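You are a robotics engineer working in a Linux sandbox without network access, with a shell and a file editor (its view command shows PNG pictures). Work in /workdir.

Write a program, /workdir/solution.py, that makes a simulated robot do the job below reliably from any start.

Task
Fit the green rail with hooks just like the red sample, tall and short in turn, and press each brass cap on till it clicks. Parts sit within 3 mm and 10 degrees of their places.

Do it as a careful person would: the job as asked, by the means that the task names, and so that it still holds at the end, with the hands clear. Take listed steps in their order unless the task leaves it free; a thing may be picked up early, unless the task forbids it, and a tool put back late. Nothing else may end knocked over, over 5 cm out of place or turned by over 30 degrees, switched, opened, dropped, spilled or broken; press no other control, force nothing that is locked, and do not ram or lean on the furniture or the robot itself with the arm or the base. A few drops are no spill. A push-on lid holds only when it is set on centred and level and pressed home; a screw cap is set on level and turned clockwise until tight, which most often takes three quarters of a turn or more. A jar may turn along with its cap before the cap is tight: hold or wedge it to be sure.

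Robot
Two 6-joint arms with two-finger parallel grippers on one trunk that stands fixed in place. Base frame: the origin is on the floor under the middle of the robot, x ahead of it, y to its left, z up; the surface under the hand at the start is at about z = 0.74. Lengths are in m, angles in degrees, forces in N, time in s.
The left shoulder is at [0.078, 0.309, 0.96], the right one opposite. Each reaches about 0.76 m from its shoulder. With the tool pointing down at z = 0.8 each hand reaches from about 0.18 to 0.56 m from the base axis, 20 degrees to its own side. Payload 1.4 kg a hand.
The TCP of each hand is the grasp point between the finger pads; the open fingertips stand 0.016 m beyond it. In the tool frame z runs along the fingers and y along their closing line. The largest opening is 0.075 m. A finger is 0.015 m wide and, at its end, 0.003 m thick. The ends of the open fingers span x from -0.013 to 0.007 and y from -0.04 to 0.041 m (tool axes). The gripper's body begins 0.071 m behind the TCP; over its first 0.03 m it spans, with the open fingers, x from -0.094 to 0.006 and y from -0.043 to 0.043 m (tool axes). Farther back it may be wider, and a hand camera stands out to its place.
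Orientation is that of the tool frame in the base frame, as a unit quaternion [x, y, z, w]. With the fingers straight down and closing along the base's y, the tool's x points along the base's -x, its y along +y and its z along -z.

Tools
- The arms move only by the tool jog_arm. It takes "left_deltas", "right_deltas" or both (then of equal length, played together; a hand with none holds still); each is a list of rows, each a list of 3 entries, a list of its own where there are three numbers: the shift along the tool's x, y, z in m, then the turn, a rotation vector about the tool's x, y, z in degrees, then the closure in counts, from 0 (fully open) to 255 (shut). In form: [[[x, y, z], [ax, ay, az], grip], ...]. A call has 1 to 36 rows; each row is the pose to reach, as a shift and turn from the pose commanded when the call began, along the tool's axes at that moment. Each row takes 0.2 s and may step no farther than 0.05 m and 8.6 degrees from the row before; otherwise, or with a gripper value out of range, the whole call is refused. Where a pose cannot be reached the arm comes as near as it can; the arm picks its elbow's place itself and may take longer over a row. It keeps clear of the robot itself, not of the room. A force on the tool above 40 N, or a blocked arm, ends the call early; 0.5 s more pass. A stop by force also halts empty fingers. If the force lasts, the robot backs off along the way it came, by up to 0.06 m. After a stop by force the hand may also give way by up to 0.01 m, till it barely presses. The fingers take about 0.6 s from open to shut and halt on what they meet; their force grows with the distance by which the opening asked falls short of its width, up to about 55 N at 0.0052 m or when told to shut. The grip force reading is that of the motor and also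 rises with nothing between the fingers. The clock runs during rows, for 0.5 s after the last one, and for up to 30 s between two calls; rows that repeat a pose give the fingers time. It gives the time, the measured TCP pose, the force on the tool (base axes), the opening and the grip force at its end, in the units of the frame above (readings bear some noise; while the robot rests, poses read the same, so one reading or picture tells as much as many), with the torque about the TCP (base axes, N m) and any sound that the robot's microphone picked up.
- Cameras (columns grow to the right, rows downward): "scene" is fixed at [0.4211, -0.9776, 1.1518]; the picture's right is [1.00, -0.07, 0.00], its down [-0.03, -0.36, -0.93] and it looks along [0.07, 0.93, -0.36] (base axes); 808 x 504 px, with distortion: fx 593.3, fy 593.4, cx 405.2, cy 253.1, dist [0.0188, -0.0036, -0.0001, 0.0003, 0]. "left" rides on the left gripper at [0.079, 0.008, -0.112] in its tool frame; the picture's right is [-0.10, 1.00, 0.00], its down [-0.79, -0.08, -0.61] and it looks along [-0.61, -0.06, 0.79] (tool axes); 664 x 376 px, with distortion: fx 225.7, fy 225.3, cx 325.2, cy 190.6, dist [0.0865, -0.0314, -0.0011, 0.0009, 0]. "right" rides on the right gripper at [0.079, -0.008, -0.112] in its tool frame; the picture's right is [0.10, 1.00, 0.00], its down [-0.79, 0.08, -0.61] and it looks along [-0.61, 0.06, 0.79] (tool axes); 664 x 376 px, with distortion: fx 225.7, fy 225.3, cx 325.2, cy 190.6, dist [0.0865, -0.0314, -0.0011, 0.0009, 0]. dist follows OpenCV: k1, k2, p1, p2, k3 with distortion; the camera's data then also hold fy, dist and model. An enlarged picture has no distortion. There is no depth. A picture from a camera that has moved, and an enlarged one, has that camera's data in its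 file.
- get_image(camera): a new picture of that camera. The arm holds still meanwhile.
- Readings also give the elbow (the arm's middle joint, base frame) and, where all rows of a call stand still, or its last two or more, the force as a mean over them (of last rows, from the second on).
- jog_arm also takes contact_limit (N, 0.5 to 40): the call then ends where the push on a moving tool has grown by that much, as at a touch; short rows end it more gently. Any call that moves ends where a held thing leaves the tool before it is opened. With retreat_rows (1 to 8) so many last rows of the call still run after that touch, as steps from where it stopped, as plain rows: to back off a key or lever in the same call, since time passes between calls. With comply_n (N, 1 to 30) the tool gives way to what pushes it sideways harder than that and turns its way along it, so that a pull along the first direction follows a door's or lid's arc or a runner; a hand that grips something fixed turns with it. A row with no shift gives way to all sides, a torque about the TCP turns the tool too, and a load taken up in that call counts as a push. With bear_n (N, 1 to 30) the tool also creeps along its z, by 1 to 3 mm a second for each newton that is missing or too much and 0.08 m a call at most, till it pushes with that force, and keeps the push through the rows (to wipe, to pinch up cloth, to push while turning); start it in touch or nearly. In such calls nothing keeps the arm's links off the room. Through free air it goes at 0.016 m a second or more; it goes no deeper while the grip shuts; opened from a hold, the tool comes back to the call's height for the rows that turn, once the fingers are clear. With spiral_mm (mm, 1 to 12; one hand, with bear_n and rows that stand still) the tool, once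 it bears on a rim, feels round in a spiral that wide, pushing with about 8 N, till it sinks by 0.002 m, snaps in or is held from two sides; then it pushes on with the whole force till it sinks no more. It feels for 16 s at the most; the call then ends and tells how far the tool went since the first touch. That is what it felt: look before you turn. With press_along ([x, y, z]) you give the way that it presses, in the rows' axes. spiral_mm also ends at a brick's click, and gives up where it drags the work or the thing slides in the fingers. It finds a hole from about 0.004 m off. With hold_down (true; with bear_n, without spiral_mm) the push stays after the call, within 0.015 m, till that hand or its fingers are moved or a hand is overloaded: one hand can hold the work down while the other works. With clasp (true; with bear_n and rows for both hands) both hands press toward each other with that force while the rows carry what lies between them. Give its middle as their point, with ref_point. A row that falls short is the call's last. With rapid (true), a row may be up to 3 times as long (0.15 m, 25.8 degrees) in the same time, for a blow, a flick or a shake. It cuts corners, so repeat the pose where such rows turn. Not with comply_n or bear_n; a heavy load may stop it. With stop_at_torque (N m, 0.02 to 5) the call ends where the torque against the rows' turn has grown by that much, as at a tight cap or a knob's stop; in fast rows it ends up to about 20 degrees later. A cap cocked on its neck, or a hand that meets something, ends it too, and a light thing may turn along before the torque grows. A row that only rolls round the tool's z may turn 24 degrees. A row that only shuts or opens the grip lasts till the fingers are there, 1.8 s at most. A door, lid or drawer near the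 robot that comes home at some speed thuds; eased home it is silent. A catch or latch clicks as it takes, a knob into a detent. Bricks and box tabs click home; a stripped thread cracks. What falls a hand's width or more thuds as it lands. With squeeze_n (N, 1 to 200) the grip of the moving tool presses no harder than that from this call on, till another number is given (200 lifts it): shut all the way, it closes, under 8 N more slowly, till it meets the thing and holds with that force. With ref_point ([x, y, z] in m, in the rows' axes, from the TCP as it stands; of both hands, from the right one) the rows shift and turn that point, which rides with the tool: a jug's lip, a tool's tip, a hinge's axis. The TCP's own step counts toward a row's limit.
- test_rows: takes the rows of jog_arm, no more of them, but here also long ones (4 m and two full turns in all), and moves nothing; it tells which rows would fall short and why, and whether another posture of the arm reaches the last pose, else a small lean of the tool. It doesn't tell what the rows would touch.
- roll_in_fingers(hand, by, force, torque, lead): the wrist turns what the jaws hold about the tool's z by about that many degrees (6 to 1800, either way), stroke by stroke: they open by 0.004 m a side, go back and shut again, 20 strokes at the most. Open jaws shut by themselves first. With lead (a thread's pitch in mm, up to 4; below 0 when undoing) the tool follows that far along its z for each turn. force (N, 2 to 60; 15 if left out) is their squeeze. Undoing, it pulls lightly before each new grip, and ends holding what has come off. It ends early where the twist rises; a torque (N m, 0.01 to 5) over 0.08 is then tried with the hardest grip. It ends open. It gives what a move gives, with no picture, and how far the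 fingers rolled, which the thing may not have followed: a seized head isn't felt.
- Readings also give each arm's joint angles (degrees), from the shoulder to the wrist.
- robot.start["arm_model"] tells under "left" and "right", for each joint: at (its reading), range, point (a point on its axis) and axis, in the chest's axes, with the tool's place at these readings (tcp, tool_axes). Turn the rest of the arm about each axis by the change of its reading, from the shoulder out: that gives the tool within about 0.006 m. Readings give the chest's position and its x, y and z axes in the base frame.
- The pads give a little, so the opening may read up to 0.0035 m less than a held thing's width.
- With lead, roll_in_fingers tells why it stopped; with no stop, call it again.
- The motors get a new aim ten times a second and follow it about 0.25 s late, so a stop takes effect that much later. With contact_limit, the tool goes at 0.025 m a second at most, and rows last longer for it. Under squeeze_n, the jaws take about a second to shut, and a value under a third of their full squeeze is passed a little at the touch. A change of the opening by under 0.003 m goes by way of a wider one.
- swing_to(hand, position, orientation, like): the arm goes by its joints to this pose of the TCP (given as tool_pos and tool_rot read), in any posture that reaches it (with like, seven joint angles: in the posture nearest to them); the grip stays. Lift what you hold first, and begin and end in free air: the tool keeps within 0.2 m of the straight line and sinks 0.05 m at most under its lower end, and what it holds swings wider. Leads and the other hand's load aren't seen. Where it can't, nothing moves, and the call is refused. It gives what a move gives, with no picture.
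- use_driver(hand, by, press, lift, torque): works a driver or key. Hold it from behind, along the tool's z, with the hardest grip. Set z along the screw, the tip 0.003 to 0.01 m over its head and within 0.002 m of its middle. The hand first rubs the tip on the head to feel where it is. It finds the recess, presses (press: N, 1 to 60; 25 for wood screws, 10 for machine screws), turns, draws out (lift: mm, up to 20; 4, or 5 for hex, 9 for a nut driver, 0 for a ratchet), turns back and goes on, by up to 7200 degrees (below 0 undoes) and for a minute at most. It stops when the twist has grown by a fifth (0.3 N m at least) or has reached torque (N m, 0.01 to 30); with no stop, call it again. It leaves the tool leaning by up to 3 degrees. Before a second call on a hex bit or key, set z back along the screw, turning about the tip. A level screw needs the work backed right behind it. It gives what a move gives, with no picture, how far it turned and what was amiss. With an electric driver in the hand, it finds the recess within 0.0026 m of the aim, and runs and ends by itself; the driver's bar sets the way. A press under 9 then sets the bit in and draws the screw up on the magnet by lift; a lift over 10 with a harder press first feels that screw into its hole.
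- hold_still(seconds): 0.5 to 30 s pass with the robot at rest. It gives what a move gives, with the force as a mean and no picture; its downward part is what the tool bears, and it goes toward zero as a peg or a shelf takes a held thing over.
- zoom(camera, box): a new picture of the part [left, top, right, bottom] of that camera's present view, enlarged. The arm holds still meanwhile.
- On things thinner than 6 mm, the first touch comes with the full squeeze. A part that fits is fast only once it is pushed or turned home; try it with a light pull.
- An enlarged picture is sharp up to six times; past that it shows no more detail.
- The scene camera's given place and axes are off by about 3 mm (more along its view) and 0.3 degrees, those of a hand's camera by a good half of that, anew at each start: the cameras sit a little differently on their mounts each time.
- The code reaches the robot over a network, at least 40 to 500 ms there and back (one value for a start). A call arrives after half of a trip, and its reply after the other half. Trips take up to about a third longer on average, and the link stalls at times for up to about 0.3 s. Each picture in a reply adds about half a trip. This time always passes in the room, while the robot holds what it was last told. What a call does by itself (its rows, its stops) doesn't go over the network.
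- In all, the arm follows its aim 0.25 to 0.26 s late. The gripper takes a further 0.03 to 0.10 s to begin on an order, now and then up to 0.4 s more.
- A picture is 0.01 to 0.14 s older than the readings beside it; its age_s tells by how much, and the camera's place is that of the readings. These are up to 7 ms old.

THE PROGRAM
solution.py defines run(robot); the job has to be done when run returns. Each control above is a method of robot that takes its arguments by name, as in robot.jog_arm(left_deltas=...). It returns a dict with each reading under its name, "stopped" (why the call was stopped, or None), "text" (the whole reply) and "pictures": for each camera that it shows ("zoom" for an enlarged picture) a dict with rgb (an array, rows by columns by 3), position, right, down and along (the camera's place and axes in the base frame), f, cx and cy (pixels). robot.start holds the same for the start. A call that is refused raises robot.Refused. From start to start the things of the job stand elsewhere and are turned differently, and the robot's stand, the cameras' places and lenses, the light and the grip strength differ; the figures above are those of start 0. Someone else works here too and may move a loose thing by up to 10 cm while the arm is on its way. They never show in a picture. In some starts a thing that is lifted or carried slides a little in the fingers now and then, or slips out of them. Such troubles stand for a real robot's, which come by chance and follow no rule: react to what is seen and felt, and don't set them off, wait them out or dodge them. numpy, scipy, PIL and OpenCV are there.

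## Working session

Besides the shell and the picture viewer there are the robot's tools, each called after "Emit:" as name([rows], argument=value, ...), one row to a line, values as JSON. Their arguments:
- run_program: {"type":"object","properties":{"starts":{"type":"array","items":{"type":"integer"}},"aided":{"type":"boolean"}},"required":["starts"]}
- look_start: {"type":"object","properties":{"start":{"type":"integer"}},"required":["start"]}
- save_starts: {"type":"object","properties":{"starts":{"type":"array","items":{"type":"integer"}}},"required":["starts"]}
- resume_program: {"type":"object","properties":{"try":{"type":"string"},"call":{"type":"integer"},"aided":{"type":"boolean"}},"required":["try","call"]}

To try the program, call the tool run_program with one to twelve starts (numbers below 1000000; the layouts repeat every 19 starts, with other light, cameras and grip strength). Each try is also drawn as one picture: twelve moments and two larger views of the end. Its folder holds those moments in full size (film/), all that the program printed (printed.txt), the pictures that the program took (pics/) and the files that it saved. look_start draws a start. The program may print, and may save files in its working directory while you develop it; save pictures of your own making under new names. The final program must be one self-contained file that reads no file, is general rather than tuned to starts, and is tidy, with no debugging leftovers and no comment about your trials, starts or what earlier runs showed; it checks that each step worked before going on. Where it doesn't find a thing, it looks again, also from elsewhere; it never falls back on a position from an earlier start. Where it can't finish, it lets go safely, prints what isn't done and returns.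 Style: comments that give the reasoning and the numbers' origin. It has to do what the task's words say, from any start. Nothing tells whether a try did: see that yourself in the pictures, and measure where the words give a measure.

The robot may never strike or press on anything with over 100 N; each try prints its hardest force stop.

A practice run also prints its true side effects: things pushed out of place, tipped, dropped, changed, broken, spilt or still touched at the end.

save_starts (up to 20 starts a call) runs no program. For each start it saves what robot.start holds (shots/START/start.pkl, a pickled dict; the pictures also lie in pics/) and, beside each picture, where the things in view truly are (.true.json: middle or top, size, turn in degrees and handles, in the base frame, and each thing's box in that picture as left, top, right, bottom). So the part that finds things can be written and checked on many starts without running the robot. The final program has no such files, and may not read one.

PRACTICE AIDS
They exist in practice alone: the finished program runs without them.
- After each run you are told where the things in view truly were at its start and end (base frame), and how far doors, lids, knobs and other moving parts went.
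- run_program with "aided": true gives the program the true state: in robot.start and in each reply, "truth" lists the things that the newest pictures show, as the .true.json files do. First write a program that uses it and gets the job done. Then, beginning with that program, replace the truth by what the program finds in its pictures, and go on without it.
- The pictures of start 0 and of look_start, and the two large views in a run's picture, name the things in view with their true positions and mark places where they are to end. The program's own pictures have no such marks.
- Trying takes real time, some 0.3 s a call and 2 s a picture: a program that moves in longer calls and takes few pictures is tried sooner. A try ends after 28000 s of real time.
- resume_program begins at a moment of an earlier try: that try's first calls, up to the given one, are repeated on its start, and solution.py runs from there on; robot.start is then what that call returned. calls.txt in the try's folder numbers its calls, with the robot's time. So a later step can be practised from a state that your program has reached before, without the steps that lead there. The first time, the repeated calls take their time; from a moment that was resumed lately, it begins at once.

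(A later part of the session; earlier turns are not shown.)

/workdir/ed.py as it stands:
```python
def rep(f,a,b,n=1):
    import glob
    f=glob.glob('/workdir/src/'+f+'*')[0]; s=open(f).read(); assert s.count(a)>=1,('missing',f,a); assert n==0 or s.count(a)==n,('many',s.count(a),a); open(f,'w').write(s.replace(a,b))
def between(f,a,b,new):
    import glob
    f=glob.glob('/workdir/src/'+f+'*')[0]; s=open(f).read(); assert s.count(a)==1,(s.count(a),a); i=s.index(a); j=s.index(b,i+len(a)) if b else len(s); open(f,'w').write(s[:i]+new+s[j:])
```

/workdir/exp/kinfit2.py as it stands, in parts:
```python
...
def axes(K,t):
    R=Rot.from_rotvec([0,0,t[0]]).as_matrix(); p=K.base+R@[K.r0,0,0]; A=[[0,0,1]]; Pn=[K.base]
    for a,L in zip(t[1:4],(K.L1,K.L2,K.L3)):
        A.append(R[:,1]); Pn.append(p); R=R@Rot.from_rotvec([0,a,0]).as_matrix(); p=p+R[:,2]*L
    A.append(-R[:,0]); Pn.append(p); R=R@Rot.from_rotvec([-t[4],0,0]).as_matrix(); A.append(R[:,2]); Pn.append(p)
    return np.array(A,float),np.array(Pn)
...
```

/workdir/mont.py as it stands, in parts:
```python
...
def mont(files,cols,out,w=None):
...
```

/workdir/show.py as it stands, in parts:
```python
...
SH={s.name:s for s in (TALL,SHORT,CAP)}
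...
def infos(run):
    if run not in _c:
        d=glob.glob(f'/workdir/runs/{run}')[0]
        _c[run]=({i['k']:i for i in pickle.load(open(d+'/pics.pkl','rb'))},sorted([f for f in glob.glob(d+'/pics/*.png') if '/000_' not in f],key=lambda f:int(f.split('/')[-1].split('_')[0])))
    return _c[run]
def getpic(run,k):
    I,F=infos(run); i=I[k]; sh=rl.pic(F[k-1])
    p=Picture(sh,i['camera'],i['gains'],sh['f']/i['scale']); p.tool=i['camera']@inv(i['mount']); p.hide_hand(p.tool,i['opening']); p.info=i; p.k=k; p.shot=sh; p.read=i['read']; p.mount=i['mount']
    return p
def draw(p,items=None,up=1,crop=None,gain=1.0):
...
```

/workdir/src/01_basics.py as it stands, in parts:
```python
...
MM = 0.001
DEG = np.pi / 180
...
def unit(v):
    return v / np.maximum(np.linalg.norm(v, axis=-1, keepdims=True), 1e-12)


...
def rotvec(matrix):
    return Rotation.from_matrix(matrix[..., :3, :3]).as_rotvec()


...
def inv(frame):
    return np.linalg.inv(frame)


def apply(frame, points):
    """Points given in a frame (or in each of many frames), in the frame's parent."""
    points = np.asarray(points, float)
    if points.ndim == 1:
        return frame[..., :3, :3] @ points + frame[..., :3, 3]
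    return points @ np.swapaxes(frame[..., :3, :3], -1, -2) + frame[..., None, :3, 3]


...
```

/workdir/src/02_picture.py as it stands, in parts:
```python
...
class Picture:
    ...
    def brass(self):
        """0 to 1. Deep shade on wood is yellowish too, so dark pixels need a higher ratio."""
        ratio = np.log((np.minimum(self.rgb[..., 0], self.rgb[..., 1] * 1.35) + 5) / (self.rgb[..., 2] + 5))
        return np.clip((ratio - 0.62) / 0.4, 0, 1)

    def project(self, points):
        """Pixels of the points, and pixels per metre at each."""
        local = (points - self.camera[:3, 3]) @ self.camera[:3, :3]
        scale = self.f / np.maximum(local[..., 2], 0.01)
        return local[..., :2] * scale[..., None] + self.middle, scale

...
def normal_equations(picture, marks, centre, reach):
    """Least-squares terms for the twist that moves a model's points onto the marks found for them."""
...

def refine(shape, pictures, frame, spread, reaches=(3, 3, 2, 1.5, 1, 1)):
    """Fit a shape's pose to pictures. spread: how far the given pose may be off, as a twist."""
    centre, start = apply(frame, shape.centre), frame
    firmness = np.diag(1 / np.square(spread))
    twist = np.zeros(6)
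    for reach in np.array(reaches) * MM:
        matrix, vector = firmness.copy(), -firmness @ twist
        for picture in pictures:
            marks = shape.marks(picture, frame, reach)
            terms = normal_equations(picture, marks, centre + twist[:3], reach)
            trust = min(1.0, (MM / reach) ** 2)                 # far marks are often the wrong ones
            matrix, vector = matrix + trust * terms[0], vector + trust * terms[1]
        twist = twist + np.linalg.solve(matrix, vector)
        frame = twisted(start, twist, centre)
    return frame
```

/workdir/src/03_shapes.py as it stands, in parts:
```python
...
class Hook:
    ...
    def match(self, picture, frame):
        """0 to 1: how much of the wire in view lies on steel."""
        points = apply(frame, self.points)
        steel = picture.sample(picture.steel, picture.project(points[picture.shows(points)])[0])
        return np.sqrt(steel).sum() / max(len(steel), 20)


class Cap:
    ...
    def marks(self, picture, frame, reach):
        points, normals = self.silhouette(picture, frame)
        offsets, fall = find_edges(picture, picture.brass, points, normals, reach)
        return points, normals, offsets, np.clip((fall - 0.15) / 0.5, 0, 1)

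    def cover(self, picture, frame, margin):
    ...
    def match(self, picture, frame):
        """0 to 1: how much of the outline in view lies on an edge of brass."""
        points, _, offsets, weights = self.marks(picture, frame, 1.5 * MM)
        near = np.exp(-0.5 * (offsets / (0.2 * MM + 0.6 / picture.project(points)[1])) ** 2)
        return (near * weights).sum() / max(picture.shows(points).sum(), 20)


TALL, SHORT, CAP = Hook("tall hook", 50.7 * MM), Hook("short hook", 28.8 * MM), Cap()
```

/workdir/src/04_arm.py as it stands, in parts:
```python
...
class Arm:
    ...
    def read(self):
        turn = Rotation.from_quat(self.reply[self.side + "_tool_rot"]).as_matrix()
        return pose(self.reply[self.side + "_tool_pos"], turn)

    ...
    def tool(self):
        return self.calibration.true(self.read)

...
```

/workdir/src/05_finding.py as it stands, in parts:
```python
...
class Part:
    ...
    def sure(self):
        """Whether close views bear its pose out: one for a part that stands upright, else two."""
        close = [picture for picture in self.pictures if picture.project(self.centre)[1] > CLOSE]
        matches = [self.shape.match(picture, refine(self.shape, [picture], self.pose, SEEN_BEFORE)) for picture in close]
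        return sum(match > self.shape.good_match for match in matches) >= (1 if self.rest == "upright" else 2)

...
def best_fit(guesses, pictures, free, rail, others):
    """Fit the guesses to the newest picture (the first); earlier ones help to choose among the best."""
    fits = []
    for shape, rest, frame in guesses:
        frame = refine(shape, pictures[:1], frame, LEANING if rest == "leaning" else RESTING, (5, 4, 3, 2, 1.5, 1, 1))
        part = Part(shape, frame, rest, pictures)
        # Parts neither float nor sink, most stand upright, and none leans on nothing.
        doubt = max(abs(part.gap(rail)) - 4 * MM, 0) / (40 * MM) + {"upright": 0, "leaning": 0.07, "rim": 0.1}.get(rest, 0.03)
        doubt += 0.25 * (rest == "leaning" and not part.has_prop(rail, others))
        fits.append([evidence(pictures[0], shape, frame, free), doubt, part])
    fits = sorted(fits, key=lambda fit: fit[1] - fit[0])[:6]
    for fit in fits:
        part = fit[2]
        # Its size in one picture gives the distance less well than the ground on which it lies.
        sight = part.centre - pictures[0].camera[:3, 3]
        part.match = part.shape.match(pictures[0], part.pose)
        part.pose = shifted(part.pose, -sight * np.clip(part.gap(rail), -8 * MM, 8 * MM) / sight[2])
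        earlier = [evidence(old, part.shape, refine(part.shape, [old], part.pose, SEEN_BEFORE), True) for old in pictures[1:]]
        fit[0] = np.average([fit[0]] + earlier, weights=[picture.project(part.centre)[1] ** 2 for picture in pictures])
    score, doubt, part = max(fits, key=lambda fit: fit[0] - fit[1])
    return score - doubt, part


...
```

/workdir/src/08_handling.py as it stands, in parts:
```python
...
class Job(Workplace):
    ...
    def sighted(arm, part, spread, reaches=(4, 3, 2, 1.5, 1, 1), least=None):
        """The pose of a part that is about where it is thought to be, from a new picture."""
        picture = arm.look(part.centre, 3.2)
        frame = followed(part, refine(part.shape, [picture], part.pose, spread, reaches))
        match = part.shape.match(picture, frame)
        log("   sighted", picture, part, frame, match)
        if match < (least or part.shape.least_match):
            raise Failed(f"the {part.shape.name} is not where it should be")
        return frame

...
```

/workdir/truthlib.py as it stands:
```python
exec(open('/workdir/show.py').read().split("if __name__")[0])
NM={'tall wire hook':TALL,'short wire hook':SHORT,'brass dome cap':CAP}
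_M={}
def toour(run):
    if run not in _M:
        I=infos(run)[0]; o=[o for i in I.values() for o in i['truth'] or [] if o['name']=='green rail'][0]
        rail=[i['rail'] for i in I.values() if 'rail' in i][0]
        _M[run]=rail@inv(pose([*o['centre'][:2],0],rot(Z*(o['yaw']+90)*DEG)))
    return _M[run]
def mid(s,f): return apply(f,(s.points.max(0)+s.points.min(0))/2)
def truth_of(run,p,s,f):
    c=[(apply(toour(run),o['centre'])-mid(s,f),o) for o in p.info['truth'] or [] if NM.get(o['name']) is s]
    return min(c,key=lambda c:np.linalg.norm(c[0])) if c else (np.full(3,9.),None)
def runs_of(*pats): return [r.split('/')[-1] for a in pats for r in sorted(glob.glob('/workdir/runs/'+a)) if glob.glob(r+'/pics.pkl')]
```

```bash
cd /workdir && export OMP_NUM_THREADS=1 && cat > e.py <<'EOF'
from ed import *
rep('02','''def refine(shape, pictures, frame, spread, reaches=(3, 3, 2, 1.5, 1, 1)):
    """Fit a shape's pose to pictures. spread: how far the given pose may be off, as a twist."""
    centre, start = apply(frame, shape.centre), frame
    firmness = np.diag(1 / np.square(spread))
    twist = np.zeros(6)
    for reach in np.array(reaches) * MM:
        matrix, vector = firmness.copy(), -firmness @ twist
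        for picture in pictures:
            marks = shape.marks(picture, frame, reach)
            terms = normal_equations(picture, marks, centre + twist[:3], reach)
            trust = min(1.0, (MM / reach) ** 2)                 # far marks are often the wrong ones
            matrix, vector = matrix + trust * terms[0], vector + trust * terms[1]
        twist = twist + np.linalg.solve(matrix, vector)
''','''def refine(shape, picture, frame, spread, reaches=(3, 3, 2, 1.5, 1, 1), axes=np.eye(3)):
    """Fit a shape's pose to a picture, seeking its marks within each of the reaches (mm) in turn.
    spread: how far the given pose may be off, along and about the axes."""
    centre, start = apply(frame, shape.centre), frame
    root = np.kron(np.eye(2), axes) / spread
    firmness, twist = root @ root.T, np.zeros(6)
    for reach in np.array(reaches) * MM:
        matrix, vector = normal_equations(picture, shape.marks(picture, frame, reach), centre + twist[:3], reach)
        trust = min(1.0, (MM / reach) ** 2)                     # far marks are often the wrong ones
        twist = twist + np.linalg.solve(firmness + trust * matrix, trust * vector - firmness @ twist)
''')
rep('05','refine(self.shape, [picture],','refine(self.shape, picture,')
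rep('05','refine(shape, pictures[:1],','refine(shape, pictures[0],')
rep('05','refine(part.shape, [old],','refine(part.shape, old,')
rep('08','refine(part.shape, [picture],','refine(part.shape, picture,')
rep('03','''        return points, normals, offsets, np.clip((fall - 0.15) / 0.5, 0, 1)
''','''        # Blur lets the brighter ground eat about a pixel into the brass.
        return points, normals, offsets + 1.1 / picture.project(points)[1], np.clip((fall - 0.15) / 0.5, 0, 1)
''')
EOF
python3 e.py; cat > t1.py <<'EOF'
exec(open('/workdir/truthlib.py').read())
np.set_printoptions(precision=1)
for run in runs_of('009*'):
  for k,i in infos(run)[0].items():
    if 'prior' in i and i['prior'][2]=='held':
        p=getpic(run,k); n,f0,rest=i['prior']; s=SH[n]
        if np.linalg.norm(f0[:3,3]-p.tool[:3,3])>.06 or i['opening']>.03: continue
        f=refine(s,p,f0,np.r_[6*MM,1*MM,6*MM,2*DEG,(3 if s is CAP else 15)*DEG,2*DEG],(8,6,4,3,2,1.5,1,1),p.tool[:3,:3])
        sight=unit(mid(s,f)-p.camera[:3,3]); mv=apply(f,s.points)-apply(f0,s.points)
        d,o=truth_of(run,p,s,f); d0=truth_of(run,p,s,f0)[0]
        print(run[9:],k,n[:4],f"perp {np.linalg.norm(np.cross(mv,sight),axis=1).max()*1000:.1f} along {(mv@sight).mean()*1000:.1f} rot",rotvec(inv(p.tool)@f@inv(f0)@p.tool)/DEG,f"m {s.match(p,f):.2f} errs along {d0@sight*1000:.1f} -> {d@sight*1000:.1f}",d*1000,o['tilt'])
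EOF
python3 t1.py
```

```text
10 50 tall perp 3.9 along 1.9 rot [-0.6 -5.2  0.2] m 0.86 errs along 3.2 -> 1.3 [ 1.6 -0.4 -1.3] 3
10 56 tall perp 0.5 along -2.0 rot [ 0.2 -0.   0.5] m 0.67 errs along -1.0 -> 1.1 [ 0.1  0.1 -1.3] 1
10 61 shor perp 2.3 along 4.1 rot [-0.3  6.1  0.8] m 0.57 errs along 1.8 -> -3.1 [ 0.1  4.2 -1.3] 15
10 67 shor perp 2.0 along -3.0 rot [-0.  -1.1 -0.7] m 0.88 errs along -1.3 -> 1.9 [ 0.9  0.9 -1.7] 1
10 73 tall perp 0.5 along -1.3 rot [-0.2 -0.2  0.7] m 0.91 errs along 0.5 -> 1.8 [ 1.3 -0.6 -1.4] 0
10 78 shor perp 5.6 along -1.8 rot [-4.4  1.1  4.7] m 0.82 errs along -0.2 -> 1.6 [-0.  -0.6 -2.1] 8
10 84 shor perp 0.9 along 1.7 rot [-0.4  0.3 -0.8] m 0.90 errs along 1.1 -> -0.6 [-1.  -0.1 -0.4] 1
10 90 tall perp 0.7 along -0.3 rot [-0.9 -0.1 -0.1] m 0.79 errs along 0.1 -> 0.4 [ 0.4 -0.  -0.1] 0
10 96 cap perp 0.7 along 1.5 rot [ 0.1  0.5 -0.1] m 0.79 errs along -0.8 -> -2.3 [-1.9  0.5  1.4] 1
10 102 cap perp 0.4 along -1.0 rot [ 0.4 -0.5 -0. ] m 0.92 errs along -1.0 -> -0.0 [-0.   0.1  0.1] 1
10 108 cap perp 0.8 along 4.9 rot [-0.7 -0.9  0.7] m 0.77 errs along 2.8 -> -2.2 [-2.   0.4  1. ] 3
10 116 cap perp 0.5 along 0.6 rot [-0.1  1.   0. ] m 0.67 errs along -1.3 -> -1.9 [-1.8 -1.1  0.6] 0
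10 126 cap perp 0.4 along 0.6 rot [-0.  -0.9 -0. ] m 0.94 errs along -1.1 -> -1.8 [-1.5  0.3  1. ] 1
10 132 cap perp 1.1 along 1.1 rot [ 0.  -0.2 -0. ] m 0.88 errs along -0.3 -> -1.4 [-0.8  0.5  1.1] 1
13 56 tall perp 0.9 along -0.8 rot [ 0.3 -0.1  0.5] m 0.75 errs along -0.3 -> 0.5 [ 0.4 -0.3 -0.4] 0
13 62 shor perp 1.6 along -1.7 rot [ 0.5 -2.3 -0.7] m 0.77 errs along -0.5 -> 1.5 [ 1.2  0.  -1. ] 1
13 68 tall perp 1.4 along -0.8 rot [0.  0.2 0.6] m 0.71 errs along 0.2 -> 0.9 [ 0.9  0.2 -0.5] 0
13 77 shor perp 7.7 along 4.5 rot [ -0.8 -17.8   0.5] m 0.89 errs along 4.8 -> -0.0 [ 1.4  0.4 -1.1] 15
13 83 shor perp 0.8 along -1.1 rot [ 0.6 -0.1  0.8] m 0.67 errs along -1.2 -> -0.1 [-0.5 -0.2 -0.5] 1
13 134 cap perp 0.3 along 0.6 rot [ 0.1 -0.9 -0. ] m 0.73 errs along -0.7 -> -1.2 [ 1.2 -2.4 -1.1] 87
13 137 cap perp 1.7 along -5.4 rot [ 0.1 -4.6 -0.1] m 0.84 errs along -4.8 -> 0.5 [ 0.8 -0.6 -0. ] 87
13 144 cap perp 0.8 along -1.1 rot [-0.4 -0.9  0.2] m 0.92 errs along -1.3 -> -0.2 [-0.2  0.   0.2] 1
13 150 cap perp 0.9 along -0.3 rot [-0.2 -0.4  0. ] m 0.95 errs along -0.2 -> 0.1 [-0.3  0.1 -0.4] 0
13 155 cap perp 3.1 along 8.8 rot [ 0.1 -1.4  0. ] m 0.41 errs along -0.8 -> -9.6 [-8.1  5.8 -1.6] 86
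13 158 cap perp 0.4 along -4.1 rot [ 1.6 -1.4 -0.5] m 0.92 errs along -4.8 -> -0.7 [ 2.1 -2.   0.1] 86
13 159 cap perp 0.3 along -4.6 rot [ 1.  -0.1 -0.4] m 0.85 errs along -5.4 -> -0.8 [ 1.1 -2.5  0.6] 5
13 165 cap perp 0.4 along -1.6 rot [-0.3  0.1  0.2] m 0.85 errs along -1.3 -> 0.3 [ 0.1 -0.6 -0.4] 1
13 175 cap perp 0.2 along -1.0 rot [ 0.1 -0.1 -0.1] m 0.79 errs along -1.6 -> -0.7 [-0.3  0.3  0.7] 1
5 52 tall perp 0.4 along -1.0 rot [-0.  -0.3  0.1] m 0.60 errs along 1.5 -> 2.6 [ 1.8  0.1 -2.1] 1
5 58 shor perp 0.4 along -0.2 rot [-0.4 -0.2  0.2] m 0.86 errs along 0.9 -> 1.2 [ 0.7 -0.3 -1. ] 1
5 63 tall perp 8.1 along -5.6 rot [ 0.9 18.  -0.5] m 0.65 errs along -2.9 -> 0.0 [-0.1 -0.8  3. ] 0
5 69 tall perp 1.2 along -1.0 rot [ 0.6 -0.4 -0.6] m 0.54 errs along 1.1 -> 2.2 [ 1.7 -0.2 -1.4] 1
5 74 shor perp 1.6 along -0.1 rot [-0.4 -2.3  0.1] m 0.75 errs along -1.8 -> -1.5 [ 1.5 -2.8 -1.3] 1
5 81 shor perp 0.7 along 0.6 rot [-0.2  0.8  0.1] m 0.88 errs along -0.6 -> -1.3 [-1.1 -0.1  0.7] 1
5 86 tall perp 0.6 along -1.2 rot [-0.1 -0.9  0.1] m 1.00 errs along -0.5 -> 0.6 [ 0.3 -0.9 -1.7] 1
5 129 cap perp 0.7 along 0.1 rot [-0.   0.3  0. ] m 0.83 errs along -0.0 -> -0.1 [0.  0.3 0.1] 1
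5 135 cap perp 0.8 along 1.5 rot [ 0.3 -0.4 -0.2] m 0.75 errs along 0.4 -> -1.0 [-0.4 -1.6  0.8] 2
5 141 cap perp 0.2 along -0.1 rot [-0.  -0.3 -0. ] m 0.94 errs along -1.1 -> -1.0 [-0.6 -0.1  0.8] 1
5 151 cap perp 0.5 along 0.6 rot [-0.5  0.3  0.2] m 0.89 errs along 0.2 -> -0.3 [-0.  -0.6  0.7] 0
```

```bash
cd /workdir && export OMP_NUM_THREADS=1 && grep -v lower runs/009_start10/dbg.txt | grep -E "MOVE|shut|pic(50|51|61|62|78|79) " | head -20 | cut -c1-170; cat > t2.py <<'EOF'
exec(open('/workdir/truthlib.py').read())
mont.mont([draw(getpic(r,k),gain=.7) for r,k in (('009_start10',50),('009_start10',61),('009_start10',78),('009_start5',63),('009_start13',155),('009_start10',108))],3,'/workdir/pics/m.png',560)
EOF
python3 t2.py
```

```text
[156 240s] MOVE 0 right tall hook upright [502.1 -366. 768.3] w 14 lean 12 -> upright [350. -330. 756.3]
[168 257s] shut 13.7 14.2 miss [1. -0.3 -0.7]
[171 263s] sighted pic50 held [-0.1 0.3 -2.1] [-5.7 -0.5 -0.1] 0.86 ERR [1.6 -0.7 -1.7] tilt 3/5 yaw -1
[173 264s] over pic51 [-0.6 1.4 -0.7] ERR [1.8 0. -1.6] tilt 2/0 yaw 0
[180 273s] MOVE 0 right tall hook upright [348.8 -329.1 756.4] w 14 lean 0 -> fitted [444.4 -225.3 780.3]
[193 292s] shut 13.7 14.2 miss [0.5 -0.7 0.1]
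[214 314s] MOVE 1 right short hook upright [639.1 -94.2 760. ] w 8 lean 48 -> upright [550. -330. 760.]
[225 330s] shut 4.7 7.8 miss [0.3 -0.2 -0.3]
[228 334s] sighted pic61 held [0.5 -0.2 0.9] [5.4 0.1 -3.1] 0.59 ERR [1.8 0.8 -1.6] tilt 15/6 yaw 2
[230 337s] over pic62 [-0.9 1.7 0.1] ERR [1. 2.5 0.5] tilt 12/0 yaw 3
[240 348s] MOVE 1 right short hook upright [556.1 -324.1 760.2] w 14 lean 1 -> fitted [447.3 -141.3 772. ]
[251 363s] shut 13.6 14.2 miss [0.7 -0.6 -0.8]
[275 386s] MOVE 2 left tall hook upright [365.6 224.4 756.4] w 14 lean 24 -> fitted [444.5 -57.3 780.3]
[285 401s] shut 13.6 14.2 miss [0.9 -0.4 -0.7]
[305 421s] MOVE 3 left short hook upright [609.2 270.7 760.1] w 7 lean 26 -> upright [330. 0. 748.]
[317 439s] shut 4.3 7.2 miss [0.5 -0.1 -1.2]
[320 445s] sighted pic78 held [2.4 -1. 1.6] [0.1 -7.5 -1. ] 0.82 ERR [0.2 0.5 -1.1] tilt 8/8 yaw 1
[323 447s] over pic79 [0.1 0.2 0.7] ERR [-0.4 -0.5 -0.3] tilt 2/1 yaw 1
[334 459s] MOVE 3 left short hook upright [329.6 -1.7 748. ] w 14 lean 12 -> fitted [447.3 26.7 772. ]
[346 476s] shut 13.7 14.2 miss [0.1 -1. 0. ]
```

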